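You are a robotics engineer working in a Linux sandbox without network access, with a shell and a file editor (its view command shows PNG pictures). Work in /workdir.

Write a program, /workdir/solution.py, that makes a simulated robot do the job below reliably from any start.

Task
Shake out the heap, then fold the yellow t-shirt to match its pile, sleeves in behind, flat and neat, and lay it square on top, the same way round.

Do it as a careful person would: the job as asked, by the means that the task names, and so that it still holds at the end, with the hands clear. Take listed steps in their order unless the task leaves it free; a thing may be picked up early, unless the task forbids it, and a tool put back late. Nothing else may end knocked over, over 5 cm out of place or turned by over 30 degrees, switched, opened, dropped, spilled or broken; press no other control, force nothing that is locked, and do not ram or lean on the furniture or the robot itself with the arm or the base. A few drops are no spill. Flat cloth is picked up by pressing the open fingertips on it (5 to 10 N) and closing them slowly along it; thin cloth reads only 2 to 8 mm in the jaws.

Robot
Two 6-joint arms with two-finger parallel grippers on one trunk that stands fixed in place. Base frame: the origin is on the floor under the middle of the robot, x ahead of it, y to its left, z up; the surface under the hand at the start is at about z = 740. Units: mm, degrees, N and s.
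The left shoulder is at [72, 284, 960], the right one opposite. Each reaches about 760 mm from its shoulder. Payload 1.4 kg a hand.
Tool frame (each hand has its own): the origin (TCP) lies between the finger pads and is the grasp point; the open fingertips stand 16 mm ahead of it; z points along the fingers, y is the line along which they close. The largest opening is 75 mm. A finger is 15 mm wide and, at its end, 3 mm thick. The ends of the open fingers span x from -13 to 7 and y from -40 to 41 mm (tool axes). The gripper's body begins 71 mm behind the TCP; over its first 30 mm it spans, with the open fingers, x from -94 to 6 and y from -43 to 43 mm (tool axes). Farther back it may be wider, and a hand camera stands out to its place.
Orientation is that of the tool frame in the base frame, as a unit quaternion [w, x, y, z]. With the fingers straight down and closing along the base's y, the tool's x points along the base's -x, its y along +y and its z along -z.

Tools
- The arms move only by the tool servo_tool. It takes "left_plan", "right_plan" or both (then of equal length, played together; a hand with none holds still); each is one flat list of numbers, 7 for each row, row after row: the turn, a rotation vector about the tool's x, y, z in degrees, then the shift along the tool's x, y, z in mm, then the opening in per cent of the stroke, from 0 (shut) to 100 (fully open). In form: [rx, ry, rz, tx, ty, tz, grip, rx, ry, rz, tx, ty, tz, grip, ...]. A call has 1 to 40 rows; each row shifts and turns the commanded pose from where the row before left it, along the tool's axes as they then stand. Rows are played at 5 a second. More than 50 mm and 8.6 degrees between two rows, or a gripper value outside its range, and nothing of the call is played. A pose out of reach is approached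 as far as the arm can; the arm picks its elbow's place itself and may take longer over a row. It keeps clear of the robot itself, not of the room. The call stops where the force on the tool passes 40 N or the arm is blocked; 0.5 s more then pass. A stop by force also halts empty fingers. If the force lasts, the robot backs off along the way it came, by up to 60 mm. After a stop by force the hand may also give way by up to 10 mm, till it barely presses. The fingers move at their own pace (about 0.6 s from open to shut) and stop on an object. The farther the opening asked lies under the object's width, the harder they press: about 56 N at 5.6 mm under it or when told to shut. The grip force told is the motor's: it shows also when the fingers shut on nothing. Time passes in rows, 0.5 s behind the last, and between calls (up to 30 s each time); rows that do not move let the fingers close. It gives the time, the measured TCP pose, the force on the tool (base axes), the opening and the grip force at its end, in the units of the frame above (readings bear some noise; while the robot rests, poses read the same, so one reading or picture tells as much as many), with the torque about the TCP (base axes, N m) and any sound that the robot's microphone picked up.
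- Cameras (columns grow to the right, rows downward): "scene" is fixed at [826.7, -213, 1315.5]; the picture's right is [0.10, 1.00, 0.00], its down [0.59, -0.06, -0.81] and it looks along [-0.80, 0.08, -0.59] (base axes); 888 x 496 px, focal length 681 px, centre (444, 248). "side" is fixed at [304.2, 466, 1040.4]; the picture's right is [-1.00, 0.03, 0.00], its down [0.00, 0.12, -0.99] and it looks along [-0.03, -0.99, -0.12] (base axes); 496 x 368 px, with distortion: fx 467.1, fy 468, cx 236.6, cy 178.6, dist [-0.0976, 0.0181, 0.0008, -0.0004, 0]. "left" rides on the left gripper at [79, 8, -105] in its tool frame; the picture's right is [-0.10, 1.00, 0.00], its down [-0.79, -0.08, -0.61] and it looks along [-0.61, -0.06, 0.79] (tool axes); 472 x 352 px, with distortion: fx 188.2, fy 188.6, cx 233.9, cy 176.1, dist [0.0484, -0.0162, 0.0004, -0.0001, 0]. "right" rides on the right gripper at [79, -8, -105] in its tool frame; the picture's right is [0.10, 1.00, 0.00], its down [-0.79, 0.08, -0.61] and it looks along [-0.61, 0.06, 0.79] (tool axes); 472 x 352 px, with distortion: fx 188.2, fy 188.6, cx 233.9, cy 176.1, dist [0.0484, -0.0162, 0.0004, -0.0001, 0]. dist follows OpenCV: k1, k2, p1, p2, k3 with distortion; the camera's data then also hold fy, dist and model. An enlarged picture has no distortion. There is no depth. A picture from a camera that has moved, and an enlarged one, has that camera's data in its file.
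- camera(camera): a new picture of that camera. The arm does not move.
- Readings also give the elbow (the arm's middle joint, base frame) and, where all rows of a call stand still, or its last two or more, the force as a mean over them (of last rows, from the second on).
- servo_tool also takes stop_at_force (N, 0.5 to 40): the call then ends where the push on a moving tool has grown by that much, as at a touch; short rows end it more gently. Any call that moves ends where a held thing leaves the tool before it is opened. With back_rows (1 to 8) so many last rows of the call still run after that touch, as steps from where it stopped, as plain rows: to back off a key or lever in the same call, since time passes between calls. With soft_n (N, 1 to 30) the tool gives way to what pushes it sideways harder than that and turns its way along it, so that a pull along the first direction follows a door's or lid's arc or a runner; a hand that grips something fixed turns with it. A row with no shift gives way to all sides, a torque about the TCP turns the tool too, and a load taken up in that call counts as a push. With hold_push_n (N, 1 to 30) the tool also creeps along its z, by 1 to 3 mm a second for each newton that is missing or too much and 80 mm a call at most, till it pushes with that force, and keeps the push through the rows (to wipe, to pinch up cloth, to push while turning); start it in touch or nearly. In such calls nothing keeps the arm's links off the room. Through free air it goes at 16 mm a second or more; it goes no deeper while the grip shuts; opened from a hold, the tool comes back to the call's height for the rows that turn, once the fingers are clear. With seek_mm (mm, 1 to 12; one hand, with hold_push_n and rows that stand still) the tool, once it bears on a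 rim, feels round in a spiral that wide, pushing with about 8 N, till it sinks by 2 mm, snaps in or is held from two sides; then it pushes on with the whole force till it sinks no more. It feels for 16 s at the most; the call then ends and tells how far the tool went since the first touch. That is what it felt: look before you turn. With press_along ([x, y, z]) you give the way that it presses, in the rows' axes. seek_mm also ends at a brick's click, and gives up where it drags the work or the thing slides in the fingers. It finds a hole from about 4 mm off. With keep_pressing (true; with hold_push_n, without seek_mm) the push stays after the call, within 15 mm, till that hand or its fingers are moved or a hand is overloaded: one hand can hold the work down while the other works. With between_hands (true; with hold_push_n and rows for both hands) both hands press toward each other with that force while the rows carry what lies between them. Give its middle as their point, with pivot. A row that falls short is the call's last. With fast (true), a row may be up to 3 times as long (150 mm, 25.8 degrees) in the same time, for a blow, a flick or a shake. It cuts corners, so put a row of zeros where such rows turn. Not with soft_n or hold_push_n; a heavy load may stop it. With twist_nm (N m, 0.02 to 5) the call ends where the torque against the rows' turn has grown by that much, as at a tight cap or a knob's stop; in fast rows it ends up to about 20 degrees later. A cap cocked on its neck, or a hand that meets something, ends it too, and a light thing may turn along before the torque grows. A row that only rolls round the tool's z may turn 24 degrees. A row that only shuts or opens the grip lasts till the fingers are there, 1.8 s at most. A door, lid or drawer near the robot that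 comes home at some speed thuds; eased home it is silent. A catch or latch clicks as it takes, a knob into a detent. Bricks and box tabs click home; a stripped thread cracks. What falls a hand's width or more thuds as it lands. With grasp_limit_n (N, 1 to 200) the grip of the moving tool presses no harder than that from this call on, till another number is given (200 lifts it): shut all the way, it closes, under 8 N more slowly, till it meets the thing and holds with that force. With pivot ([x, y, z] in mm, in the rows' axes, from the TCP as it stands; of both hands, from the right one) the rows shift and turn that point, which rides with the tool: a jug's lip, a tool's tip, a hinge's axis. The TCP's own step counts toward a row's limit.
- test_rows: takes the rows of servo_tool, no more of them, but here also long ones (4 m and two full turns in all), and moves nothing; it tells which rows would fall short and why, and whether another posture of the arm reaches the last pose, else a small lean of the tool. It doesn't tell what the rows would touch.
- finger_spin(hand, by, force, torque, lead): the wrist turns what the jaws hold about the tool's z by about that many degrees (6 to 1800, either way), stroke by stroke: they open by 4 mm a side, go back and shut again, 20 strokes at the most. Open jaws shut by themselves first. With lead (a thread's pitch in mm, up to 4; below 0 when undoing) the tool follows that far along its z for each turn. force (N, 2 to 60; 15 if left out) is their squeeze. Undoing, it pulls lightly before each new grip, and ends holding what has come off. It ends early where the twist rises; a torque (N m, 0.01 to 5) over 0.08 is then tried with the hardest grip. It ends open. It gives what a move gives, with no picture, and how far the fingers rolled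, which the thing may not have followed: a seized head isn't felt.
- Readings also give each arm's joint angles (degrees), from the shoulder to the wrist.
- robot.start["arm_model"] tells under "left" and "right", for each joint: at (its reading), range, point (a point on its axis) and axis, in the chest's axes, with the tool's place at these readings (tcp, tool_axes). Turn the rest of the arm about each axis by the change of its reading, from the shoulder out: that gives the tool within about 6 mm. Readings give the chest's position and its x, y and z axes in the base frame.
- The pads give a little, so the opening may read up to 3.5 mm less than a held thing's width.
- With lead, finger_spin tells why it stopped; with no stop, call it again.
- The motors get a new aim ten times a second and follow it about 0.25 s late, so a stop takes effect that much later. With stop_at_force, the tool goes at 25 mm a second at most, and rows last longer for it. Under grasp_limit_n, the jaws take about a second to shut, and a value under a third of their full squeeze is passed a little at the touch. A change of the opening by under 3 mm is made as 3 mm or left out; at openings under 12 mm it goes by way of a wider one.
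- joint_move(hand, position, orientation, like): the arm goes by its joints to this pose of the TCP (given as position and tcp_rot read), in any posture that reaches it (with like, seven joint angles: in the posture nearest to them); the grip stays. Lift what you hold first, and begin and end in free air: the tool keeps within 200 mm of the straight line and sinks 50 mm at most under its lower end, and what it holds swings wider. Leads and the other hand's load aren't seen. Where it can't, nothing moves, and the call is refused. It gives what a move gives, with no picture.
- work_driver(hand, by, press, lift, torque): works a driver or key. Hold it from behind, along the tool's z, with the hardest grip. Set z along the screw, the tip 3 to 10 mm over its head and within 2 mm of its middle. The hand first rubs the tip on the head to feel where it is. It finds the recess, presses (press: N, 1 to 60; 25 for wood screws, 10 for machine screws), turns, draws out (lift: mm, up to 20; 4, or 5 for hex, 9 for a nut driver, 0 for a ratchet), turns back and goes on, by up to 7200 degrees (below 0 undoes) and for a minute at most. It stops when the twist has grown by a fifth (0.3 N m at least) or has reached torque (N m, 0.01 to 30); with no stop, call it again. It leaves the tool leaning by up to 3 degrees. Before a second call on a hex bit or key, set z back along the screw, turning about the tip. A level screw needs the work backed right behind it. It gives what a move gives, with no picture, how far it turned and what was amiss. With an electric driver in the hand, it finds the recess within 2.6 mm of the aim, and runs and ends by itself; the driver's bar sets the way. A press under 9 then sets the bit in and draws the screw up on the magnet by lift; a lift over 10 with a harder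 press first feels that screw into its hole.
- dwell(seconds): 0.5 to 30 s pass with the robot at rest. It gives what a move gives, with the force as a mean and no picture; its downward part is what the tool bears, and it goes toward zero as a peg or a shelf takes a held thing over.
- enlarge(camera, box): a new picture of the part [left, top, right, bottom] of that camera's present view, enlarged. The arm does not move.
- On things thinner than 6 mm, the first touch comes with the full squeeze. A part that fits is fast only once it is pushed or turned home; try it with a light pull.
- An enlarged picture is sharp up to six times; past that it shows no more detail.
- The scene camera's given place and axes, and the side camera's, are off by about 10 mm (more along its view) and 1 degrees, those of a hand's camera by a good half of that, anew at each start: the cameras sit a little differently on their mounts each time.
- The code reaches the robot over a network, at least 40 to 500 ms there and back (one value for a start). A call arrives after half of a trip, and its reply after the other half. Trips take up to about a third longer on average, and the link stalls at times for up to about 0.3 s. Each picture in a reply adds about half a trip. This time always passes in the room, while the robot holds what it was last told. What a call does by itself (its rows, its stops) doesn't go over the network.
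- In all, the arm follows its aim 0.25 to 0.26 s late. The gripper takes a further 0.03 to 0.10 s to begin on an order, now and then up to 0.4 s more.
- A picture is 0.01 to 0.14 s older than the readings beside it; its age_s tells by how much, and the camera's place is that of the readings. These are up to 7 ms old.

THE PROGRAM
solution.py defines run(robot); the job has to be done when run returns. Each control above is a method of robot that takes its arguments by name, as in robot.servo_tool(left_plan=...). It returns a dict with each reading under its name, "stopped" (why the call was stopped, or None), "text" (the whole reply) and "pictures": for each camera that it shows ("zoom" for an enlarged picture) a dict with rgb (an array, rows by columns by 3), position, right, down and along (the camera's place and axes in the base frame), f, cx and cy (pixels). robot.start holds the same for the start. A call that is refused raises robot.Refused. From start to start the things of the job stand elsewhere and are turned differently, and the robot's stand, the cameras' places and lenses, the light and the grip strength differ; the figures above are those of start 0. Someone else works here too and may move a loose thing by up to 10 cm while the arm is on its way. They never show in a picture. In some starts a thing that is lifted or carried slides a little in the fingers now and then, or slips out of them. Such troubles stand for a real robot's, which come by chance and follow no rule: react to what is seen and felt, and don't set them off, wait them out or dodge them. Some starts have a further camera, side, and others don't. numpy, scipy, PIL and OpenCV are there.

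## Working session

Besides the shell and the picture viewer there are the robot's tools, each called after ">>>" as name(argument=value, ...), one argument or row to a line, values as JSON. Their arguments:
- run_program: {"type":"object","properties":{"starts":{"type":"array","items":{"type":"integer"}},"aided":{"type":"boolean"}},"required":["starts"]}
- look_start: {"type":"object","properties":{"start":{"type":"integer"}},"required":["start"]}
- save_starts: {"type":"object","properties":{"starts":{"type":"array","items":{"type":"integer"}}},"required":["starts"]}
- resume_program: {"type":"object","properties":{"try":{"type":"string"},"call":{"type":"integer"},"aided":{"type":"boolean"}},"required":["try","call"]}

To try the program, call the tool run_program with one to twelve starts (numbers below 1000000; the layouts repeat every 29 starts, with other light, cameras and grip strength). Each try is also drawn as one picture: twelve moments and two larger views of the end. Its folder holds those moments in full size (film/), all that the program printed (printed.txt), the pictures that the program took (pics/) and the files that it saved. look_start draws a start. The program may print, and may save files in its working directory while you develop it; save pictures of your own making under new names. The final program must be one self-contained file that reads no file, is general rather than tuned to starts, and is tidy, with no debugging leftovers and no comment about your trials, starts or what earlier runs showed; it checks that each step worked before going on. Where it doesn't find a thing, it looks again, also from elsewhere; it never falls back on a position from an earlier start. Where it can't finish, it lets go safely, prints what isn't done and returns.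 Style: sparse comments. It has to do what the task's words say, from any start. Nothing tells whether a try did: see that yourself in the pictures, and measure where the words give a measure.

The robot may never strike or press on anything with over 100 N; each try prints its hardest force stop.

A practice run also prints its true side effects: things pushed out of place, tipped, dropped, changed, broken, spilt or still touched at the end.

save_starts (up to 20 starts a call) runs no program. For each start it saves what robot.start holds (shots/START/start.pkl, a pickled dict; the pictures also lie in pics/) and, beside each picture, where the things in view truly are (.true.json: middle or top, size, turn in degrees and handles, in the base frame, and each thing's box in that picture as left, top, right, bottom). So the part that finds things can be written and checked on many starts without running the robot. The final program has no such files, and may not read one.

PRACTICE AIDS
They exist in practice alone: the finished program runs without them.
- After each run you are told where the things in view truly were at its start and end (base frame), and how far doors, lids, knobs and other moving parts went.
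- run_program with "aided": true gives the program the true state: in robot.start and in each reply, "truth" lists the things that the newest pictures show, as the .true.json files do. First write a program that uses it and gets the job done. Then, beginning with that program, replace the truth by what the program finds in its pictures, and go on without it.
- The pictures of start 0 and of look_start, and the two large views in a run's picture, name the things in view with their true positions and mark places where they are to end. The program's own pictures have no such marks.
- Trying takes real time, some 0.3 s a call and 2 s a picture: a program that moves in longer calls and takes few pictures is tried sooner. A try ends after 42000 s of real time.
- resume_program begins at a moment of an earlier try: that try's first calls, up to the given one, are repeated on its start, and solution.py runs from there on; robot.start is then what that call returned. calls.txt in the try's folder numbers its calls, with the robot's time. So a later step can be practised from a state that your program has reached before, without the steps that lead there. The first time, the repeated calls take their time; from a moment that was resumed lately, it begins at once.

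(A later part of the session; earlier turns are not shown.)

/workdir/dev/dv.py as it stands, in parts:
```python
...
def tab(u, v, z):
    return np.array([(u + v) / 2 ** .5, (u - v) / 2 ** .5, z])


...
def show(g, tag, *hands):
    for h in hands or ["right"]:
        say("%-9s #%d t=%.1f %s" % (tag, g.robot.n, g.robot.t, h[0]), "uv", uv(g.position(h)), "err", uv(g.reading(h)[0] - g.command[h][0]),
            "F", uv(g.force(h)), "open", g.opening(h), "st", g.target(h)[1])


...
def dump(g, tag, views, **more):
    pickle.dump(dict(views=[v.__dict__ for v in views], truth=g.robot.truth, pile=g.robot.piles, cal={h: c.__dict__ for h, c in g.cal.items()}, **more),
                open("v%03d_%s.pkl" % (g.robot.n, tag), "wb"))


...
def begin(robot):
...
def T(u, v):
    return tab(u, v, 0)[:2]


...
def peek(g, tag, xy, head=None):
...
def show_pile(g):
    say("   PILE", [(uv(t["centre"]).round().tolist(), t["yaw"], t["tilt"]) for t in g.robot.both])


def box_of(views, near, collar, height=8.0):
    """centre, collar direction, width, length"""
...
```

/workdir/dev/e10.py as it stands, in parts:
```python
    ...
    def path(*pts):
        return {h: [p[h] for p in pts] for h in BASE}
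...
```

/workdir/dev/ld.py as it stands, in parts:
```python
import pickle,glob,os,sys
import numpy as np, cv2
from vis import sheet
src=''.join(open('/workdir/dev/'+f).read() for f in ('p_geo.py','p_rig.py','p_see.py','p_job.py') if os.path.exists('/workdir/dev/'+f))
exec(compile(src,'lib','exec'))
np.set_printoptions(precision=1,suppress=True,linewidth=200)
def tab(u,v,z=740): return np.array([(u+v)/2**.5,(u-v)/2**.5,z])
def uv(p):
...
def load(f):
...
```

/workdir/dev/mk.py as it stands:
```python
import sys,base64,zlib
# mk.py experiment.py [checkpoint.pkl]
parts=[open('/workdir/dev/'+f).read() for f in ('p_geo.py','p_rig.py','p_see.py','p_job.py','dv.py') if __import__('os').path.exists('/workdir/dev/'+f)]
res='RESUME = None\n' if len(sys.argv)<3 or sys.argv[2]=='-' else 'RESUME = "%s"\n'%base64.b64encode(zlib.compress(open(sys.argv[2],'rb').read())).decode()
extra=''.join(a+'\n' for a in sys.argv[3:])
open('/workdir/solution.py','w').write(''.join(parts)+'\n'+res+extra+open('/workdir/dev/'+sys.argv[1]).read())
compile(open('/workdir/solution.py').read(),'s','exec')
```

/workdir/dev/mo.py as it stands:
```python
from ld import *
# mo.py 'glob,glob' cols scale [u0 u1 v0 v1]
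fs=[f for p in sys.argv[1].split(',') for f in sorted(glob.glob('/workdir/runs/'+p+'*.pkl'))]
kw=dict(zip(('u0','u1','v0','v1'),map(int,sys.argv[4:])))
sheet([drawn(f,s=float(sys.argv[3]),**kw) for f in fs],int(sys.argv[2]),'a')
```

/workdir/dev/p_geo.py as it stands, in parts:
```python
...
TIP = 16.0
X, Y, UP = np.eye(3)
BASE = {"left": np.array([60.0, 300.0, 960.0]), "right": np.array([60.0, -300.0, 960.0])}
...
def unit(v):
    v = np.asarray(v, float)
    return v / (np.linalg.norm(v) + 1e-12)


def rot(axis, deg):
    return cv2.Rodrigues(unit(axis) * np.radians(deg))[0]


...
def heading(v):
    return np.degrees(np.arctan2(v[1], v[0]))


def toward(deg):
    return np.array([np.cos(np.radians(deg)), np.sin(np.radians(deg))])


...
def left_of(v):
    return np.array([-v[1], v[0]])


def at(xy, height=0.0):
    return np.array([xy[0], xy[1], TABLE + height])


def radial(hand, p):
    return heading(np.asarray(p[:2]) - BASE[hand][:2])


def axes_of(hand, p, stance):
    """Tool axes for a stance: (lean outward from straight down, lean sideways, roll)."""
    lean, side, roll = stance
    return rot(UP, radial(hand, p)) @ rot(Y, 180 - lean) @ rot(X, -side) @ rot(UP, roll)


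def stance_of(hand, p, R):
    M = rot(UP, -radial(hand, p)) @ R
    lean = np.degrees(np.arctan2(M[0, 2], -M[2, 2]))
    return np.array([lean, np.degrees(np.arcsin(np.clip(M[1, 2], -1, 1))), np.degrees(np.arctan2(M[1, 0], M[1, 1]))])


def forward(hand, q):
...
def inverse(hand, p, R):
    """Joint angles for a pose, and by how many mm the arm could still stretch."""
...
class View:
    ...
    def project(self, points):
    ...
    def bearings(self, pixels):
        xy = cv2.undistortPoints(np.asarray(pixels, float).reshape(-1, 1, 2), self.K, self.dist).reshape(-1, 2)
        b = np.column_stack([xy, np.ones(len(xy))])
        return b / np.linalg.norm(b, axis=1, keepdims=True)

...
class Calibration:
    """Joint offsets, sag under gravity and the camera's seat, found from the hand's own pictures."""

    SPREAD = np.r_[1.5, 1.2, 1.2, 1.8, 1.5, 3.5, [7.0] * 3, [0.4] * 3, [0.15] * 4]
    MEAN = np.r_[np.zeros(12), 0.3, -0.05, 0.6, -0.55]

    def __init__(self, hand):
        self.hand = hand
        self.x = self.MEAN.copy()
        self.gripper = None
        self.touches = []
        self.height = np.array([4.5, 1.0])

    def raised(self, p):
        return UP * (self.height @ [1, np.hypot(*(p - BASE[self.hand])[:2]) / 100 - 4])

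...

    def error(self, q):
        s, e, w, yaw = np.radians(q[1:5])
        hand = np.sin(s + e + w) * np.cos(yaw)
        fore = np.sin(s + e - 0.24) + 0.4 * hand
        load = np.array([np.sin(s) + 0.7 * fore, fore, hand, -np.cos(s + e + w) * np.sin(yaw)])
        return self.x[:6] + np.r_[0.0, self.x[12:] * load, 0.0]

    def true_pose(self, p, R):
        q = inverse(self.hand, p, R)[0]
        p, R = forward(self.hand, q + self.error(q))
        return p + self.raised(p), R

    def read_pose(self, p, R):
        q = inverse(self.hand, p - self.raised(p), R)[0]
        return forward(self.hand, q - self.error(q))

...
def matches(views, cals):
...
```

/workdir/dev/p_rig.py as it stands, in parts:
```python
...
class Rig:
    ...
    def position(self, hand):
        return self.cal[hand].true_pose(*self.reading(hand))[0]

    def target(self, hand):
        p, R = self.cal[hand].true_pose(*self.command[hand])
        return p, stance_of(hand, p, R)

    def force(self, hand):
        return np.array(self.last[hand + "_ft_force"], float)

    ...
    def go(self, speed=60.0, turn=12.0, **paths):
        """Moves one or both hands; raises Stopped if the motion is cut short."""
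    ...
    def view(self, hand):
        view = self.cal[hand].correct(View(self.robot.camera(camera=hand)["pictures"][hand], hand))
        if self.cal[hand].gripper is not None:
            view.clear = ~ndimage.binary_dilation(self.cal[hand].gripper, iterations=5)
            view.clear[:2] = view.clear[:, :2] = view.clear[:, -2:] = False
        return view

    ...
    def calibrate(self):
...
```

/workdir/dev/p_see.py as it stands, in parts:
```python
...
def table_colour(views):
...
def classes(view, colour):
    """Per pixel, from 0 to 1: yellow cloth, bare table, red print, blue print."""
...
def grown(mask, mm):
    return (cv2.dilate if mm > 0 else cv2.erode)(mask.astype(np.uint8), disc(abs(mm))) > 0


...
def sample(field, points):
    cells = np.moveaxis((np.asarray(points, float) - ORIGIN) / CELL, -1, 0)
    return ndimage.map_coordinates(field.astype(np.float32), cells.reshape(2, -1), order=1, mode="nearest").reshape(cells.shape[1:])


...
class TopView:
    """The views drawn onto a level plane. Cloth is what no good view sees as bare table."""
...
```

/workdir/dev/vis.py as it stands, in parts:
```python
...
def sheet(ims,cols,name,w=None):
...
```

View /workdir/v/a.jpg

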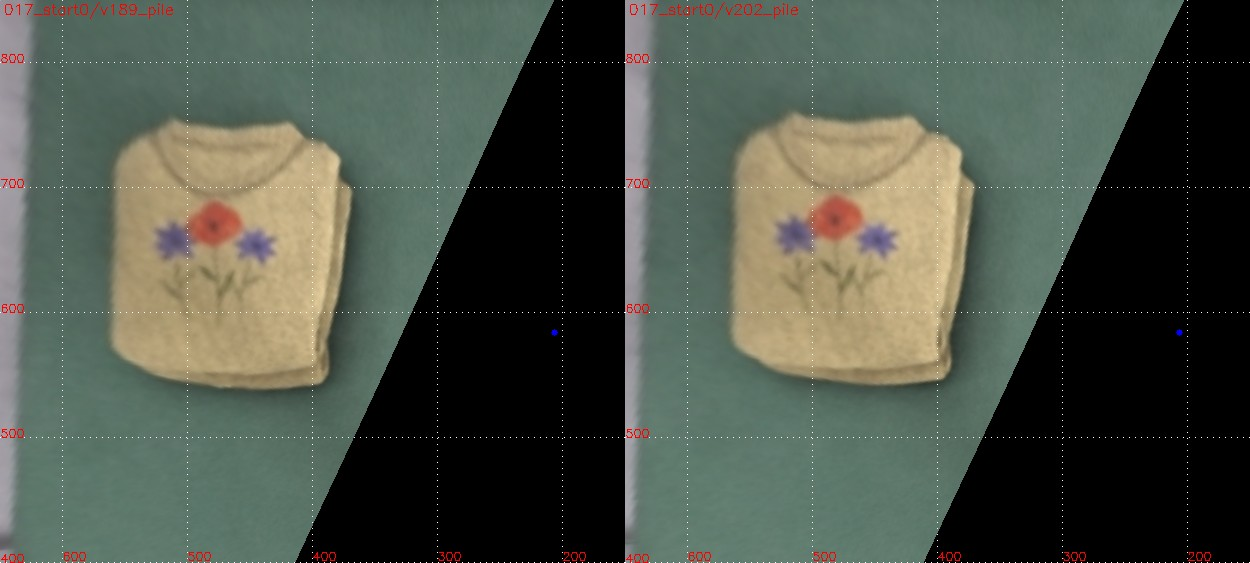

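```bash
cd /workdir/dev; cat > t_tri.py <<'E'
from ld import *
def tri(V,pix):
    A=np.zeros((3,3)); b=np.zeros(3)
    for v,p in zip(V,pix):
        d=v.R@v.bearings(p)[0]; M=np.eye(3)-np.outer(d,d); A+=M; b+=M@v.p
    return np.linalg.solve(A,b)
for s in (0,1,3,4,5,19):
    d=load('/workdir/runs/010_start%d/v043_cal.pkl'%s); t=d['pile']
    c=np.array(t['centre']); up=toward(t['yaw']+90)
    col=table_colour([v for v in d['views'] if v.hand=='right'])
    for hand in ('right','left'):
        V=[];P=[]
        for v in d['views']:
            if v.hand!=hand: continue
            px=v.project(np.r_[c[:2]+up*22,781])
            m=(classes(v,col)[...,2]>.5)&v.clear
            yy,xx=np.nonzero(m); k=np.hypot(xx-px[0],yy-px[1])<30
            if k.sum()>25 and v.clear[int(yy[k].mean())-6:int(yy[k].mean())+7,int(xx[k].mean())-8:int(xx[k].mean())+9].all(): V.append(v); P.append([xx[k].mean(),yy[k].mean()])
        if len(V)<2: continue
        X3=tri(V,P); e=X3[:2]-c[:2]-up*22; r=unit(c[:2]-BASE['right'][:2])
        print(s,hand,len(V),'radial %.1f tang %.1f z %.1f'%(e@r,e@left_of(r),X3[2]),'res',np.array([np.linalg.norm(v.project(X3)-p) for v,p in zip(V,P)]))
    print('    ',d['cal']['right'].x)
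E
python3 t_tri.py
```

```text
0 right 4 radial -21.4 tang 3.0 z 763.0 res [1.7 0.8 4.  1.5]
0 left 2 radial -31.5 tang 0.8 z 762.9 res [0.4 0.2]
     [-0.   0.9  0.8  3.5 -1.2 -3.6  1.6  3.6 -5.1  0.   0.1 -0.1  0.3 -0.   0.7 -0.5]
1 right 6 radial -10.5 tang 10.4 z 764.3 res [0.2 0.2 1.1 0.3 1.3 0.9]
     [-0.   0.9 -0.2  0.1  0.1  1.6 -1.7 -0.3  0.3 -0.1 -0.3  0.   0.3 -0.   0.6 -0.5]
3 right 6 radial -2.8 tang 2.1 z 767.4 res [0.8 1.3 0.4 1.2 0.6 0.8]
3 left 2 radial -8.7 tang 5.8 z 772.2 res [0.2 0.3]
     [-0.   0.3 -0.4 -2.1 -1.1 -1.9  3.8 -4.   0.9 -0.2  0.1 -0.1  0.3 -0.1  0.6 -0.6]
4 right 7 radial -15.8 tang 2.6 z 770.4 res [0.7 0.5 1.1 0.3 1.7 0.7 0.7]
     [ 0.   0.2  0.1  0.7 -0.8 -2.2 -3.  -2.7  6.8  0.4  0.   0.   0.3 -0.   0.6 -0.6]
5 right 6 radial -12.5 tang 18.0 z 768.1 res [0.1 1.3 0.3 0.6 0.4 0.7]
5 left 3 radial -13.5 tang 18.0 z 769.6 res [0.7 0.5 0.4]
     [ -0.    0.4   0.1   1.3   1.    4.3   8.2   0.1 -10.5   0.1  -0.1   0.    0.3  -0.    0.6  -0.6]
19 right 5 radial -8.6 tang 9.3 z 765.2 res [0.6 0.6 0.3 0.8 0.6]
19 left 4 radial -0.5 tang 9.4 z 763.6 res [0.3 0.6 0.4 1.3]
     [ 0.   0.4 -0.1 -0.6  0.   4.1  1.  -5.1 -4.3  0.1 -0.4  0.1  0.4 -0.1  0.6 -0.6]
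```

```bash
cd /workdir/dev; cat > t_tri2.py <<'E'
from ld import *
ims=[]
for s in (0,1,3,4,5,19):
    d=load('/workdir/runs/010_start%d/v043_cal.pkl'%s); V=d['views']
    i,j,a,b=matches(V,d['cal'])
    P,R=np.array([v.p for v in V]),np.array([v.R for v in V])
    ra,rb=np.einsum('nij,nj->ni',R[i],a),np.einsum('nij,nj->ni',R[j],b)
    w=P[i]-P[j]; B=np.sum(ra*rb,1); D=np.sum(ra*w,1); E=np.sum(rb*w,1); den=1-B*B
    ta=(B*E-D)/den; tb=(E-B*D)/den
    Xa=P[i]+ra*ta[:,None]; Xb=P[j]+rb*tb[:,None]
    ok=(den>.05)&(np.linalg.norm(Xa-Xb,axis=1)<4)&(ta>0)
    Xp=(Xa+Xb)[ok]/2
    top=TopView([v for v in V if v.hand=='right'],table_colour([v for v in V if v.hand=='right']))
    on=(sample(grown(top.table,-12),Xp[:,:2])>.9)&(abs(Xp[:,2]-740)<40)
    r=np.linalg.norm(Xp[on,:2]-BASE['right'][:2],axis=1)
    print(s,len(i),ok.sum(),'table',on.sum(),[(int(lo),int(((r>lo)&(r<lo+100)).sum()),round(float(np.median(Xp[on,2][(r>lo)&(r<lo+100)])),1)) for lo in range(200,800,100) if ((r>lo)&(r<lo+100)).any()])
    v=V[3]; g=cv2.cvtColor(v.rgb,cv2.COLOR_RGB2GRAY).astype(np.float32); g=(cv2.GaussianBlur(g,(0,0),1.2)-cv2.GaussianBlur(g,(0,0),6))*25+128
    ims.append(np.dstack([np.clip(g,0,255).astype(np.uint8)]*3))
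sheet(ims,3,'a')
E
python3 t_tri2.py
```

```text
0 1456 558 table 23 [(300, 2, 746.5), (400, 2, 730.7), (500, 4, 729.2), (600, 15, 750.3)]
1 1824 589 table 18 [(200, 3, 744.3), (300, 4, 741.9), (600, 10, 736.4)]
3 1221 539 table 14 [(200, 3, 739.3), (400, 2, 736.5), (500, 1, 732.0), (600, 3, 732.7), (700, 2, 727.7)]
4 1708 779 table 29 [(200, 11, 738.0), (400, 1, 743.3), (500, 3, 757.2), (600, 9, 734.6)]
5 1643 588 table 21 [(200, 4, 743.7), (300, 11, 745.4), (500, 3, 747.1), (600, 3, 765.3)]
19 1947 715 table 42 [(200, 8, 749.4), (300, 8, 737.5), (400, 3, 736.9), (500, 10, 740.1), (600, 12, 737.3), (700, 1, 752.1)]
```

View /workdir/v/a.jpg

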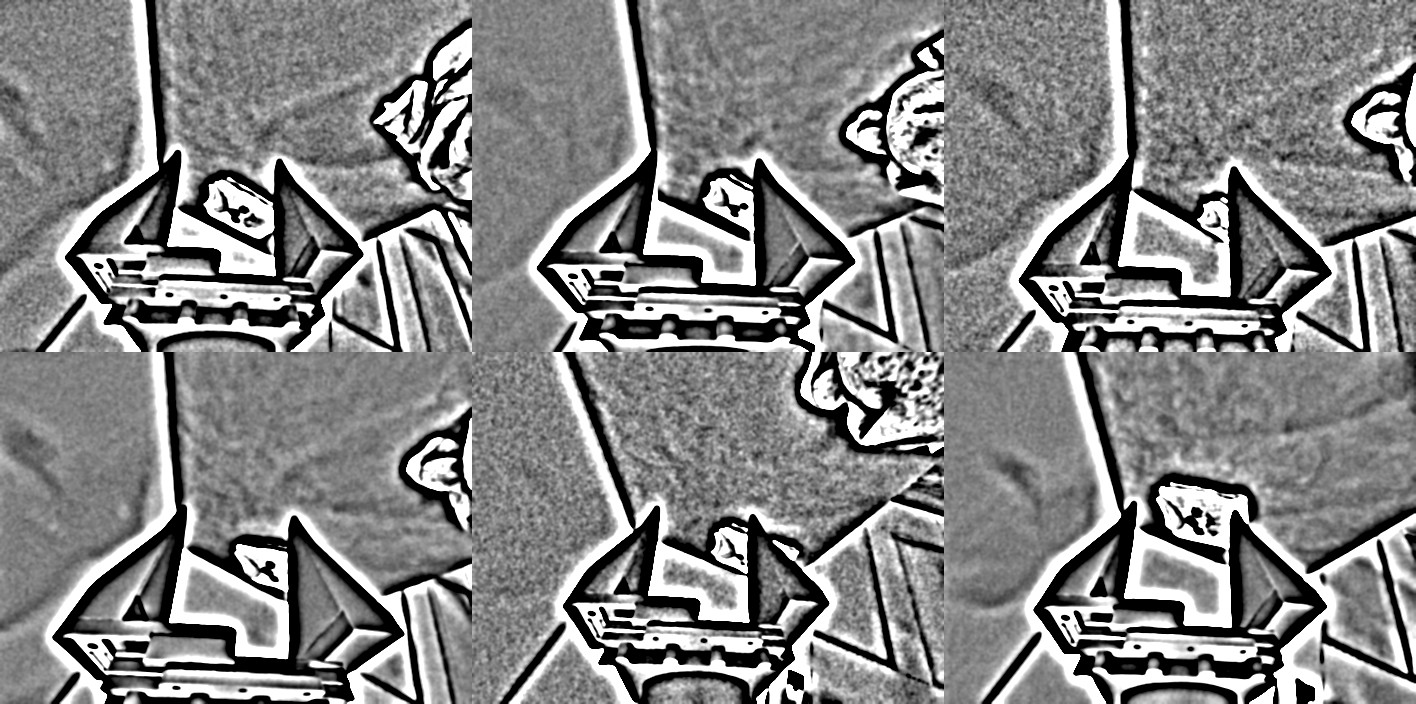

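```bash
cd /workdir/dev; cat > t_tri3.py <<'E'
from ld import *
import ld
exec(open('t_tri.py').read().split('for s in')[0].split('import *')[1])
cache={}
if os.path.exists('mcache.pkl'): cache=pickle.load(open('mcache.pkl','rb'))
orig=ld.matches
def run(tag):
  out=[]
  for s in (0,1,3,4,5,19):
    d=load('/workdir/runs/010_start%d/v043_cal.pkl'%s); t=d['pile']
    if s not in cache: cache[s]=orig(d['views'],d['cal']); pickle.dump(cache,open('mcache.pkl','wb'))
    ld.matches=lambda v,c: cache[s]
    fit=calibrate(d['cal'],d['views'])
    c=np.array(t['centre']); up=toward(t['yaw']+90)
    col=table_colour([v for v in d['views'] if v.hand=='right'])
    V=[];P=[]
    for v in d['views']:
        px=v.project(np.r_[c[:2]+up*22,781])
        m=(classes(v,col)[...,2]>.5)&v.clear
        yy,xx=np.nonzero(m); k=np.hypot(xx-px[0],yy-px[1])<30
        if k.sum()>25 and v.clear[int(yy[k].mean())-6:int(yy[k].mean())+7,int(xx[k].mean())-8:int(xx[k].mean())+9].all(): V.append(v); P.append([xx[k].mean(),yy[k].mean()])
    X3=tri(V,P); e=X3[:2]-c[:2]-up*22; r=unit(c[:2]-BASE['right'][:2])
    print(tag,s,'fit %.2f radial %.1f tang %.1f z %.1f'%(fit,e@r,e@left_of(r),X3[2]),d['cal']['right'].x[[1,2,3,4,5,6,7,8,12,13,14,15]].round(2),d['cal']['left'].x[[0,1,2,3]])
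np.set_printoptions(precision=2)
Calibration.SPREAD[1]=.03; Calibration.SPREAD[12]=.02; Calibration.MEAN[12]=0.0
run('A')
Calibration.SPREAD[6:9]=1.5; Calibration.SPREAD[2]=.2;Calibration.SPREAD[13]=.02;Calibration.MEAN[13]=.0
run('B')
E
time python3 t_tri3.py
```

```text
A 0 fit 0.46 radial -28.0 tang 2.0 z 775.5 [ 0.    1.01  3.8  -1.11 -3.78  1.67  3.66 -5.05  0.   -0.02  0.64 -0.54] [-0.8   0.    0.96  0.18]
A 1 fit 0.58 radial -9.5 tang 10.9 z 775.3 [ 0.    0.15  0.1   0.14  1.55 -1.64 -0.34  0.14  0.   -0.03  0.63 -0.52] [ 0.07  0.    0.03 -1.06]
A 3 fit 0.35 radial -2.6 tang 2.0 z 774.3 [ 0.   -0.48 -1.92 -1.1  -1.94  4.02 -4.01  0.75  0.   -0.05  0.59 -0.55] [-0.64  0.   -0.18 -2.94]
A 4 fit 0.30 radial -12.8 tang 3.2 z 775.4 [ 0.    0.06  0.74 -0.75 -2.28 -2.84 -2.81  6.61  0.   -0.04  0.59 -0.54] [-0.58  0.    0.04  0.32]
A 5 fit 0.35 radial -11.3 tang 17.5 z 775.1 [  0.    -0.01   1.54   1.04   4.32   8.48   0.19 -10.77   0.    -0.04   0.62  -0.57] [0.74 0.   0.57 1.01]
A 19 fit 0.51 radial -0.5 tang 10.0 z 773.9 [ 0.   -0.58 -0.1   0.05  4.07  1.49 -5.12 -4.69  0.   -0.05  0.54 -0.57] [1.67 0.   1.11 2.06]
B 0 fit 0.53 radial -18.9 tang 5.0 z 776.9 [ 0.    0.04  4.52 -0.99 -3.67  0.63  2.35 -2.65  0.    0.    0.62 -0.58] [-0.58  0.    0.09  1.01]
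B 1 fit 0.57 radial -10.3 tang 10.9 z 776.7 [ 0.    0.01  0.19  0.14  1.51 -1.03 -0.24 -0.1   0.    0.    0.63 -0.52] [-0.    0.   -0.02 -1.09]
B 3 fit 0.36 radial -0.4 tang 2.1 z 769.2 [ 0.   -0.04 -2.38 -1.05 -2.12  2.39 -2.65  0.85  0.   -0.    0.59 -0.55] [-0.54  0.    0.02 -3.13]
B 4 fit 0.34 radial -12.0 tang 3.4 z 776.3 [ 0.    0.03  0.67 -0.84 -2.44 -1.09 -1.97  3.62  0.    0.    0.57 -0.48] [-0.54  0.   -0.    0.26]
B 5 fit 0.48 radial -9.9 tang 17.4 z 773.0 [-0.   -0.11  1.55  1.22  4.16  2.91  0.18 -3.85  0.   -0.    0.65 -0.59] [0.86 0.01 0.12 1.47]
B 19 fit 0.55 radial -3.6 tang 8.9 z 771.9 [-0.   -0.1  -0.47  0.11  3.95  0.57 -3.34 -2.74  0.   -0.    0.56 -0.59] [1.65 0.01 0.12 3.41]
real	1m30.982s
user	1m55.020s
sys	0m1.138s
```

```bash
cd /workdir/dev; cat > t_tri4.py <<'E'
from ld import *
import ld
exec(open('t_tri.py').read().split('for s in')[0].split('import *')[1])
cache=pickle.load(open('mcache.pkl','rb'))
np.set_printoptions(precision=2)
Calibration.SPREAD[1]=.03; Calibration.SPREAD[12]=.02; Calibration.MEAN[12]=0.0
for s in (0,4,19):
  for f in (0.985,1,1.015):
    d=load('/workdir/runs/010_start%d/v043_cal.pkl'%s); t=d['pile']
    i,j,a,b=cache[s]
    sc=lambda b:(b*[1/f,1/f,1])/np.linalg.norm(b*[1/f,1/f,1],axis=1,keepdims=True)
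    ld.matches=lambda v,c:(i,j,sc(a),sc(b))
    for v in d['views']: v.K[0,0]*=f; v.K[1,1]*=f
    fit=calibrate(d['cal'],d['views'])
    c=np.array(t['centre']); up=toward(t['yaw']+90)
    col=table_colour([v for v in d['views'] if v.hand=='right'])
    V=[];P=[]
    for v in d['views']:
        px=v.project(np.r_[c[:2]+up*22,781])
        m=(classes(v,col)[...,2]>.5)&v.clear
        yy,xx=np.nonzero(m); k=np.hypot(xx-px[0],yy-px[1])<30
        if k.sum()>25 and v.clear[int(yy[k].mean())-6:int(yy[k].mean())+7,int(xx[k].mean())-8:int(xx[k].mean())+9].all(): V.append(v); P.append([xx[k].mean(),yy[k].mean()])
    X3=tri(V,P); e=X3[:2]-c[:2]-up*22; r=unit(c[:2]-BASE['right'][:2])
    print(f,s,'fit %.2f radial %.1f tang %.1f z %.1f'%(fit,e@r,e@left_of(r),X3[2]),d['cal']['right'].x[[2,3,4,5,6,7,8,9,10,11]].round(2))
E
time python3 t_tri4.py
```

```text
0.985 0 fit 0.51 radial -25.1 tang 2.6 z 774.9 [ 1.17  3.61 -1.21 -3.71 -0.04  3.8  -2.33  0.06 -0.05 -0.13]
1 0 fit 0.46 radial -28.0 tang 2.0 z 775.5 [ 1.01  3.8  -1.11 -3.78  1.67  3.66 -5.05  0.06  0.05 -0.13]
1.015 0 fit 0.48 radial -30.4 tang 1.3 z 776.5 [ 0.82  4.01 -1.02 -3.82  3.42  3.53 -7.68  0.07  0.12 -0.13]
0.985 4 fit 0.33 radial -11.8 tang 3.5 z 775.5 [ 0.22  0.56 -0.85 -2.23 -4.6  -2.6   9.51  0.4  -0.13  0.02]
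1 4 fit 0.30 radial -12.8 tang 3.2 z 775.4 [ 0.06  0.74 -0.75 -2.28 -2.84 -2.81  6.61  0.38  0.    0.02]
1.015 4 fit 0.32 radial -13.8 tang 3.2 z 775.1 [-0.12  0.94 -0.64 -2.35 -1.14 -3.03  3.7   0.37  0.16  0.02]
0.985 19 fit 0.54 radial 0.4 tang 10.2 z 774.2 [-0.4  -0.31 -0.07  4.14 -0.15 -4.97 -1.97  0.05 -0.59  0.07]
1 19 fit 0.51 radial -0.5 tang 10.0 z 773.9 [-0.58 -0.1   0.05  4.07  1.49 -5.12 -4.69  0.07 -0.46  0.08]
1.015 19 fit 0.48 radial -1.5 tang 10.0 z 773.1 [-0.76  0.11  0.17  3.98  2.89 -5.31 -7.53  0.08 -0.25  0.08]
real	0m23.129s
user	0m38.486s
sys	0m0.332s
```

```bash
cd /workdir/dev; python3 - <<'E'
s=open('p_geo.py').read()
a=s.index("        self.touches = []"); b=s.index("    def error(self, q):")
s=s[:a]+"\n"+s[b:]
s=s.replace("SPREAD = np.r_[1.5, 1.2, 1.2, 1.8, 1.5, 3.5, [7.0] * 3, [0.4] * 3, [0.15] * 4]","SPREAD = np.r_[1.5, 0.03, 0.8, 1.8, 1.5, 3.5, [7.0] * 3, [0.4] * 3, 0.02, [0.15] * 3]")
s=s.replace("MEAN = np.r_[np.zeros(12), 0.3, -0.05, 0.6, -0.55]","MEAN = np.r_[np.zeros(14), 0.6, -0.55]")
s=s.replace("""        p, R = forward(self.hand, q + self.error(q))
        return p + self.raised(p), R
""","""        return forward(self.hand, q + self.error(q))
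""").replace("inverse(self.hand, p - self.raised(p), R)","inverse(self.hand, p, R)")
open('p_geo.py','w').write(s)
s=open('mk.py').read()
s=s.replace("base64.b64encode(zlib.compress(open(sys.argv[2],'rb').read()))","base64.b64encode(zlib.compress(patched(sys.argv[2])))")
s=s.replace("# mk.py experiment","""import pickle
def patched(f):
    c=pickle.load(open(f,'rb')); X=pickle.load(open('/workdir/dev/newcal.pkl','rb'))
    if 'height' in c['cal']['right'] or 'touches' in c['cal']['right'] or c['cal']['right']['x'][12]>.2:
        for h in c['cal']: c['cal'][h]={'hand':h,'gripper':c['cal'][h]['gripper'],'x':X[c['start']][h]}
    return pickle.dumps(c)
# mk.py experiment""")
open('mk.py','w').write(s)
E
cat > t_newcal.py <<'E'
from ld import *
import ld
cache=pickle.load(open('mcache.pkl','rb')); X={}
for s in cache:
    d=load('/workdir/runs/010_start%d/v043_cal.pkl'%s)
    ld.matches=lambda v,c: cache[s]
    print(s,calibrate(d['cal'],d['views'])); X[s]={h:c.x for h,c in d['cal'].items()}
pickle.dump(X,open('newcal.pkl','wb'))
E
python3 t_newcal.py
cat > e17.py <<'E'


def run(robot):
    g, _ = begin(robot)
    c, d, w, l = box_of(peek(g, "pile", T(400, 600)), T(470, 640), T(0, 1), 30)
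    show_pile(g)
    out = toward(radial("right", c))
    def pose(xy, h, lean=50):
        R = rot(UP, heading(out)) @ rot(Y, 180 - lean)
        p = at(xy, h) - R @ [4.5, 0, TIP]
        return p, stance_of("right", p, R), 100
    a = c - 45 * out
    g.go(right=[pose(a, 130), pose(a, 45)])
    for h in (25, 5, -15, -35, -55):
        b = a - out * (35 - h) * 0.25
        g.go(speed=16, right=[pose(b, h)])
        show(g, "press %d" % h)
        if g.force("right")[2] > 9:
            break
    for k in (1, 2):
        g.go(speed=12, right=[pose(b - out * 40 * k, h)])
        show(g, "slid")
    p = g.position("right")
    g.go(right=[(p + UP * 10, None, None), (p + UP * 100, None, None)])
    box_of(peek(g, "pile", T(400, 600)), T(470, 640), T(0, 1), 30)
    show_pile(g)
E
python3 mk.py e17.py ../runs/016_start0/c185.pkl && python3 fake.py 0; cat /tmp/fake/log.txt | cut -c1-170|tail -8
```

```text
0 0.45902044810462106
1 0.5819067610357478
3 0.348734129745882
4 0.3024092080651677
5 0.3501159223077779
19 0.5140074990585064
start 0 time 262.29999999999995
press 5   #192 t=253.3 r uv [412.7 605.  755.2] err [-4.1 -2.9 -3.6] F [0. 0. 0.] open 75.0 st [50. -0. -0.]
press -15 #193 t=254.3 r uv [408.2 602.5 735.2] err [-4.3 -2.9 -3.6] F [0.  0.  2.9] open 75.0 st [50. -0. -0.]
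press -35 #194 t=255.3 r uv [403.8 599.9 715.2] err [-4.4 -3.  -3.5] F [ 0.   0.  22.9] open 75.0 st [50. -0. -0.]
slid      #195 t=256.7 r uv [369.4 579.5 715.5] err [-4.6 -2.7 -3.3] F [ 0.   0.  22.9] open 75.0 st [50. -0. -0.]
slid      #196 t=258.1 r uv [335.  559.  715.8] err [-4.7 -2.5 -3. ] F [ 0.  0. 23.] open 75.0 st [50. -0. -0.]
pile #201 TRUTH [[123, 610, 752], [131, 660, 745], [206, 584, 754], [122, 457, 764]] neck [122. 569. 762.] {'top_z': 797.0, 'lies_open': 0.28}
checkpoint 201 t 262.29999999999995
   PILE [([476.0, 634.0, 750.0], -138.0, 0)]
```

>>> resume_program(
  try="016_start0",
  call=185,
  aided=true,
)

```text
start 0: the program ran to its end; ended at 266 s after 17 calls; force stops 0; side effects: none; picture: runs/018_start0/film.png
truly, at the start (base frame, mm): yellow t-shirt middle [401.0, -243.0, 773.0], its own corners (two of the hem, then the upper outer ends) [[326.0, -189.0, 750.0], [365.0, -263.0, 741.0], [410.0, -346.0, 745.0], [432.0, -153.0, 741.0]], the middle of its top edge [488.0, -274.0, 745.0], 21% lying open; steel pot middle [198.0, -467.0, 768.0], turned 135.0 degrees; brass sieve middle [136.0, -508.0, 764.0], turned 135.0 degrees; splash ring middle [98.0, -567.0, 747.0], turned 135.0 degrees; washer lid middle [19.0, -589.0, 750.0], turned 135.0 degrees; wooden caddy middle [251.0, -675.0, 756.0], turned -135.0 degrees
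truly, at the end (base frame, mm): yellow t-shirt middle [509.0, -306.0, 756.0], its own corners (two of the hem, then the upper outer ends) [[518.0, -344.0, 752.0], [559.0, -374.0, 745.0], [559.0, -267.0, 754.0], [409.0, -237.0, 764.0]], the middle of its top edge [489.0, -316.0, 762.0], 28% lying open; folded yellow t-shirt middle [789.0, -119.0, 770.0], turned -136.0 degrees; folded yellow t-shirt middle [788.0, -111.0, 750.0], turned -138.0 degrees; door middle [475.0, 546.0, 999.0], turned to 0.0 degrees (shut 0.0, open 100.0); door lever middle [679.0, 342.0, 1021.0], turned to -0.0 degrees (shut 0.0, open 40.0)
truly, parts that move: door turns from 0 (shut) to 100 (open) degrees: 0 at the start, 0 to 0 on the way, 0 at the end; door lever turns from 0 (shut) to 40 (open) degrees: -0 at the start, -0 to -0 on the way, -0 at the end
```

```bash
cd /workdir/dev; grep -v TRUTH ../runs/018_start0/log.txt | cut -c1-170; python3 mo.py '018_start0/v' 2 1.2 100 650 400 850
```

```text
checkpoint 189 t 250.2
   box [459.9 643.3] [ -2. 100.] [188.4 208.6]
   PILE [([471.0, 641.0, 770.0], -136.0, 0), ([476.0, 634.0, 750.0], -138.0, 0)]
press 25  #191 t=253.5 r uv [417.5 616.1 798.2] err [ 5.4  2.3 20.5] F [ 2.  -0.1  1.8] open 74.7 st [50. -0. -0.]
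press 5   #192 t=254.5 r uv [423.3 619.1 793.5] err [14.7  7.5 36.7] F [0.6 0.3 2.7] open 74.7 st [50. -0. -0.]
press -15 #193 t=255.6 r uv [428.4 621.1 790.7] err [23.2 11.6 54.7] F [0.9 0.1 3.4] open 74.7 st [50. -0. -0.]
press -35 #194 t=256.6 r uv [431.4 622.8 787.8] err [29.9 15.6 72.4] F [-1.3 -1.7  6.8] open 74.7 st [50. -0. -0.]
press -55 #195 t=257.7 r uv [436.2 626.  785.9] err [38.2 20.9 91.2] F [0.2 0.2 6.7] open 74.7 st [50. -0. -0.]
slid      #196 t=259.2 r uv [409.1 605.  780.6] err [44.6 20.5 86.3] F [1.1 1.3 7.1] open 74.7 st [50. -0. -0.]
slid      #197 t=260.6 r uv [376.9 588.3 778.7] err [46.4 24.9 84.6] F [0.9 1.8 8.4] open 74.7 st [50. -0. -0.]
checkpoint 202 t 265.5
   box [464.7 648.2] [ -1.8 100. ] [189.8 209.9]
   PILE [([474.0, 642.0, 770.0], -136.0, 0), ([479.0, 636.0, 750.0], -138.0, 0)]
```

```bash
cd /workdir/dev; cat > e17.py <<'E'


def run(robot):
    g, _ = begin(robot)
    c, d, w, l = box_of(peek(g, "pile", T(400, 600)), T(470, 640), T(0, 1), 30)
    show_pile(g)
    out = toward(radial("right", c))
    opening = 46
    def pose(xy, h, lean=40):
        R = rot(UP, heading(out)) @ rot(Y, 180 - lean) @ rot(UP, 90)
        p = at(xy, h) - R @ [-3, opening / 2 * np.sign(R[2, 1]), TIP]
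        return p, stance_of("right", p, R), opening / .75
    a = c - out * (min(w / 2 / abs(out @ left_of(d)), l / 2 / abs(out @ d)) - 17)
    g.go(right=[pose(a, 130), pose(a, 50)])
    dump(g, "hover", [g.view("right")])
    for h in (30, 15, 0):
        b = a - out * (35 - h) * 0.4
        g.go(speed=16, right=[pose(b, h)])
        show(g, "press %d" % h)
    g.view("right")
    for k in (1, 2):
        g.go(speed=12, right=[pose(b - out * 35 * k, h)])
        show(g, "slid")
    g.view("right")
    p = g.position("right")
    g.go(right=[(p + UP * 10, None, None), (p + UP * 100, None, None)])
    box_of(peek(g, "pile", T(400, 600)), T(470, 640), T(0, 1), 30)
    show_pile(g)
E
python3 mk.py e17.py ../runs/016_start0/c185.pkl && python3 fake.py 0; cat /tmp/fake/log.txt | cut -c1-170|tail -8
```

```text
start 0 time 262.09999999999997
press 30  #192 t=253.1 r uv [366.1 573.9 764.3] err [-4.2 -2.6 -3.2] F [0. 0. 0.] open 46.0 st [40.  -0.2 90.2]
press 15  #193 t=253.9 r uv [360.8 570.8 749.4] err [-4.4 -2.6 -3.2] F [0. 0. 0.] open 46.0 st [40.  -0.2 90.2]
press 0   #194 t=254.7 r uv [355.5 567.7 734.4] err [-4.5 -2.6 -3.1] F [0.  0.  2.2] open 46.0 st [40.  -0.2 90.2]
slid      #196 t=255.9 r uv [325.5 549.8 734.7] err [-4.6 -2.4 -2.9] F [0.  0.  2.2] open 46.0 st [40.  -0.2 90.2]
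slid      #197 t=257.1 r uv [295.4 531.9 734.9] err [-4.7 -2.2 -2.6] F [0.  0.  2.2] open 46.0 st [40.  -0.2 90.2]
pile #203 TRUTH [[123, 610, 752], [131, 660, 745], [206, 584, 754], [122, 457, 764]] neck [122. 569. 762.] {'top_z': 797.0, 'lies_open': 0.28}
checkpoint 203 t 262.09999999999997
   PILE [([476.0, 634.0, 750.0], -138.0, 0)]
```

>>> resume_program(
  try="016_start0",
  call=185,
  aided=true,
)

```text
start 0: the program ran to its end; ended at 265 s after 18 calls; force stops 0; side effects: none; picture: runs/019_start0/film.png
truly, at the start (base frame, mm): yellow t-shirt middle [401.0, -243.0, 773.0], its own corners (two of the hem, then the upper outer ends) [[326.0, -189.0, 750.0], [365.0, -263.0, 741.0], [410.0, -346.0, 745.0], [432.0, -153.0, 741.0]], the middle of its top edge [488.0, -274.0, 745.0], 21% lying open; steel pot middle [198.0, -467.0, 768.0], turned 135.0 degrees; brass sieve middle [136.0, -508.0, 764.0], turned 135.0 degrees; splash ring middle [98.0, -567.0, 747.0], turned 135.0 degrees; washer lid middle [19.0, -589.0, 750.0], turned 135.0 degrees; wooden caddy middle [251.0, -675.0, 756.0], turned -135.0 degrees
truly, at the end (base frame, mm): yellow t-shirt middle [509.0, -306.0, 756.0], its own corners (two of the hem, then the upper outer ends) [[518.0, -344.0, 752.0], [560.0, -374.0, 745.0], [559.0, -267.0, 754.0], [409.0, -237.0, 764.0]], the middle of its top edge [489.0, -316.0, 762.0], 28% lying open; folded yellow t-shirt middle [782.0, -120.0, 770.0], turned -136.0 degrees; folded yellow t-shirt middle [780.0, -112.0, 750.0], turned -138.0 degrees; door middle [475.0, 546.0, 999.0], turned to 0.0 degrees (shut 0.0, open 100.0); door lever middle [679.0, 342.0, 1021.0], turned to -0.0 degrees (shut 0.0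, open 40.0)
truly, parts that move: door turns from 0 (shut) to 100 (open) degrees: 0 at the start, 0 to 0 on the way, 0 at the end; door lever turns from 0 (shut) to 40 (open) degrees: -0 at the start, -0 to -0 on the way, -0 at the end
```

```bash
cd /workdir/dev; grep -v TRUTH ../runs/019_start0/log.txt | cut -c1-170; cat > pics.py <<'E'
import sys,glob,cv2
from vis import sheet
fs=sorted(glob.glob('/workdir/runs/%s/pics/*.png'%sys.argv[1]))
idx=eval(sys.argv[2]); fs=[fs[i] for i in idx]
ims=[cv2.imread(f)[...,::-1].copy() for f in fs]
for f,i in zip(fs,ims): cv2.putText(i,f.split('/')[-1],(3,14),0,.5,(255,0,0))
sheet(ims,int(sys.argv[3]),'a')
E
python3 pics.py 019_start0 'range(-7,0)' 4
```

```text
checkpoint 189 t 250.2
   box [459.9 643.3] [ -2. 100.] [188.4 208.6]
   PILE [([471.0, 641.0, 770.0], -136.0, 0), ([476.0, 634.0, 750.0], -138.0, 0)]
press 30  #192 t=254.5 r uv [362.1 577.3 776.2] err [4.5 0.6 9.2] F [ 0.6  0.1 -0.1] open 45.9 st [40.  -0.2 90.2]
press 15  #193 t=255.3 r uv [364.4 578.6 772.1] err [11.4  4.7 20.7] F [ 0.6 -0.8  1.1] open 45.9 st [40.  -0.2 90.2]
press 0   #194 t=256.2 r uv [364.9 579.  768.2] err [16.4  7.9 32.5] F [-0.1 -0.5  2.6] open 46.2 st [40.  -0.2 90.2]
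slid      #196 t=257.7 r uv [340.3 564.  766.5] err [21.2 11.  31.3] F [0.8 0.4 3.7] open 45.9 st [40.  -0.2 90.2]
slid      #197 t=259.0 r uv [311.9 546.6 766.5] err [22.4 11.8 31.5] F [3.6 1.9 1.5] open 45.6 st [40.  -0.2 90.2]
checkpoint 203 t 264.6
   box [458.8 640.9] [-3.2 99.9] [188.5 208.8]
   PILE [([468.0, 638.0, 770.0], -136.0, 0), ([472.0, 631.0, 750.0], -138.0, 0)]
```

View /workdir/v/a.jpg

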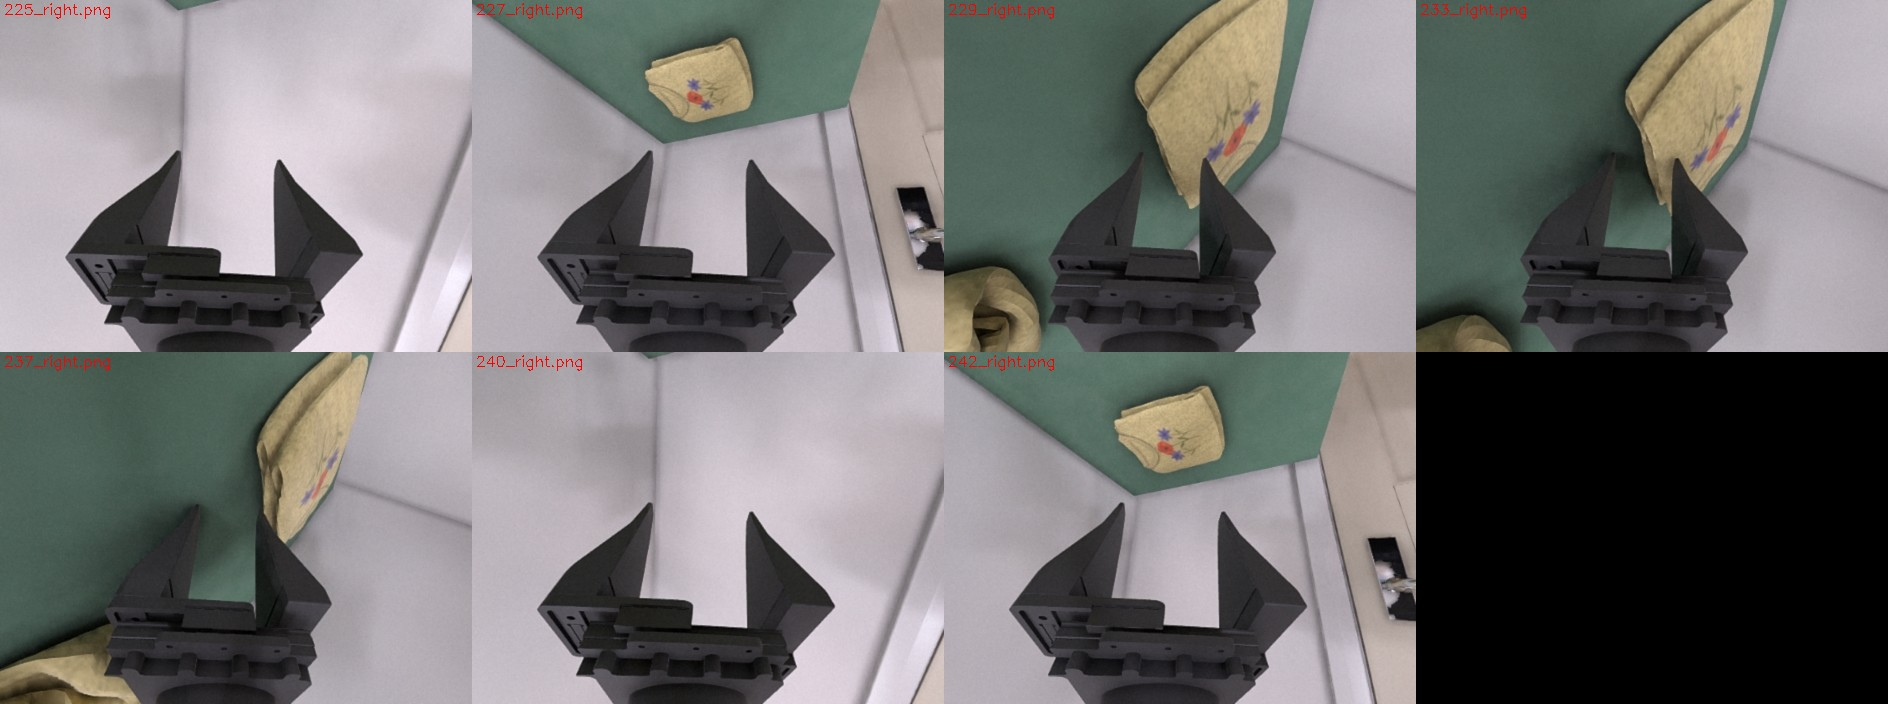

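```bash
cd /workdir/dev; cat > e17.py <<'E'


def run(robot):
    g, _ = begin(robot)
    d = T(0, 1)
    def now():
        g.view("right")
        show_pile(g)
        c = np.array(g.robot.piles["centre"][:2]) + T(-11, 2)
        return c, toward(radial("right", c))
    def pose(xy, h, lean, roll, opening, grip=None):
        R = rot(UP, heading(out)) @ rot(Y, 180 - lean) @ rot(UP, roll)
        p = at(xy, h) - R @ [-3, opening / 2 * np.sign(R[2, 1]), TIP]
        return p, stance_of("right", p, R), opening / .75 if grip is None else grip
    def trial(a, *how):
        g.go(right=[pose(a, 110, *how), pose(a, 48, *how)])
        for h in (22, -5):
            b = a - out * (35 - h) * 0.5
            g.go(speed=16, right=[pose(b, h, *how)])
            show(g, "press %d" % h)
        g.view("right")
        g.go(speed=12, right=[pose(b - out * 25, h, *how)])
        show(g, "slid")
        p = g.position("right")
        g.go(right=[(p + UP * 10, None, None), (p + UP * 60, None, None)])
    g.go(right=[(tab(300, 560, 920), (30, 0, 0), 100)])
    c, out = now()
    edge = min(94 / abs(out @ left_of(d)), 104 / abs(out @ d))
    trial(c - out * (edge - 17), 35, 90, 32)
    c, out = now()
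    corner = c + T(-94 + 25, -104 + 25)
    sign = 1 if axes_of("right", c, (45, 0, 35))[2, 1] * (axes_of("right", c, (45, 0, 35))[:2, 1] @ left_of(out)) < 0 else -1
    trial(corner, 42, 30 * sign, 60)
    c, out = now()
    a = c - out * (edge - 28)
    g.go(right=[pose(a, 110, 55, 90, 60), pose(a, 47, 55, 90, 60)])
    g.go(speed=16, right=[pose(a, 30, 55, 90, 60)])
    show(g, "scoop")
    p, st = g.target("right")
    g.go(right=[(p + UP * 2, None, 60), (p, None, 40), (p + UP * 2, None, 20), (p, None, 0)])
    show(g, "shut")
    g.view("right")
    g.go(speed=12, right=[(p - np.r_[out * 40, -10], None, 0)])
    show(g, "slid")
    g.go(right=[(None, None, 80), (p - np.r_[out * 60, -80], None, 80)])
    now()
E
python3 mk.py e17.py ../runs/016_start0/c185.pkl && python3 fake.py 0; cat /tmp/fake/log.txt | cut -c1-170|tail -14
```

```text
start 0 time 268.8999999999999
   PILE [([476.0, 634.0, 750.0], -138.0, 0)]
press 22  #189 t=250.9 r uv [357.9 568.4 762.8] err [-4.3 -2.5 -3.1] F [0. 0. 0.] open 32.0 st [35.  -0.2 90.2]
press -5  #190 t=251.9 r uv [346.  561.5 735.9] err [-4.5 -2.5 -3. ] F [0.  0.  2.3] open 32.0 st [35.  -0.2 90.2]
slid      #192 t=253.1 r uv [324.5 548.7 736.1] err [-4.6 -2.4 -2.9] F [0.  0.  2.3] open 32.0 st [35.  -0.2 90.2]
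   PILE [([476.0, 634.0, 750.0], -138.0, 0)]
press 22  #196 t=257.9 r uv [377.6 518.  759. ] err [-4.7 -2.7 -3.2] F [0. 0. 0.] open 60.0 st [ 41.8  -3.6 -26.1]
press -5  #197 t=258.9 r uv [365.8 511.  732.1] err [-5.  -2.7 -3.1] F [ 0.   0.  10.5] open 60.0 st [ 41.8  -3.6 -26. ]
slid      #199 t=260.1 r uv [344.3 498.3 732.3] err [-5.1 -2.5 -2.9] F [ 0.   0.  10.5] open 60.0 st [ 41.8  -3.8 -25.8]
   PILE [([476.0, 634.0, 750.0], -138.0, 0)]
scoop     #203 t=264.9 r uv [366.  573.3 751.4] err [-4.3 -2.6 -3.2] F [0. 0. 0.] open 60.0 st [55.  -0.2 90.2]
shut      #204 t=266.3 r uv [366.  573.3 751.3] err [-4.3 -2.6 -3.2] F [0. 0. 0.] open 3 st [54.9 -0.2 90.2]
slid      #206 t=267.7 r uv [331.6 552.9 761.6] err [-4.4 -2.3 -2.9] F [0. 0. 0.] open 3 st [54.9 -0.2 90.2]
   PILE [([476.0, 634.0, 750.0], -138.0, 0)]
```

>>> resume_program(
  try="016_start0",
  call=185,
  aided=true,
)

```text
start 0: the program ran to its end; ended at 272 s after 23 calls; force stops 0; side effects: none; picture: runs/020_start0/film.png
truly, at the start (base frame, mm): yellow t-shirt middle [401.0, -243.0, 773.0], its own corners (two of the hem, then the upper outer ends) [[326.0, -189.0, 750.0], [365.0, -263.0, 741.0], [410.0, -346.0, 745.0], [432.0, -153.0, 741.0]], the middle of its top edge [488.0, -274.0, 745.0], 21% lying open; steel pot middle [198.0, -467.0, 768.0], turned 135.0 degrees; brass sieve middle [136.0, -508.0, 764.0], turned 135.0 degrees; splash ring middle [98.0, -567.0, 747.0], turned 135.0 degrees; washer lid middle [19.0, -589.0, 750.0], turned 135.0 degrees; wooden caddy middle [251.0, -675.0, 756.0], turned -135.0 degrees
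truly, at the end (base frame, mm): yellow t-shirt middle [509.0, -305.0, 756.0], its own corners (two of the hem, then the upper outer ends) [[518.0, -344.0, 752.0], [560.0, -374.0, 745.0], [559.0, -266.0, 753.0], [409.0, -238.0, 764.0]], the middle of its top edge [489.0, -316.0, 762.0], 28% lying open; folded yellow t-shirt middle [748.0, -137.0, 770.0], turned -142.0 degrees; folded yellow t-shirt middle [748.0, -112.0, 750.0], turned -140.0 degrees; door middle [475.0, 546.0, 999.0], turned to 0.0 degrees (shut 0.0, open 100.0)
truly, parts that move: door turns from 0 (shut) to 100 (open) degrees: 0 at the start, 0 to 0 on the way, 0 at the end
```

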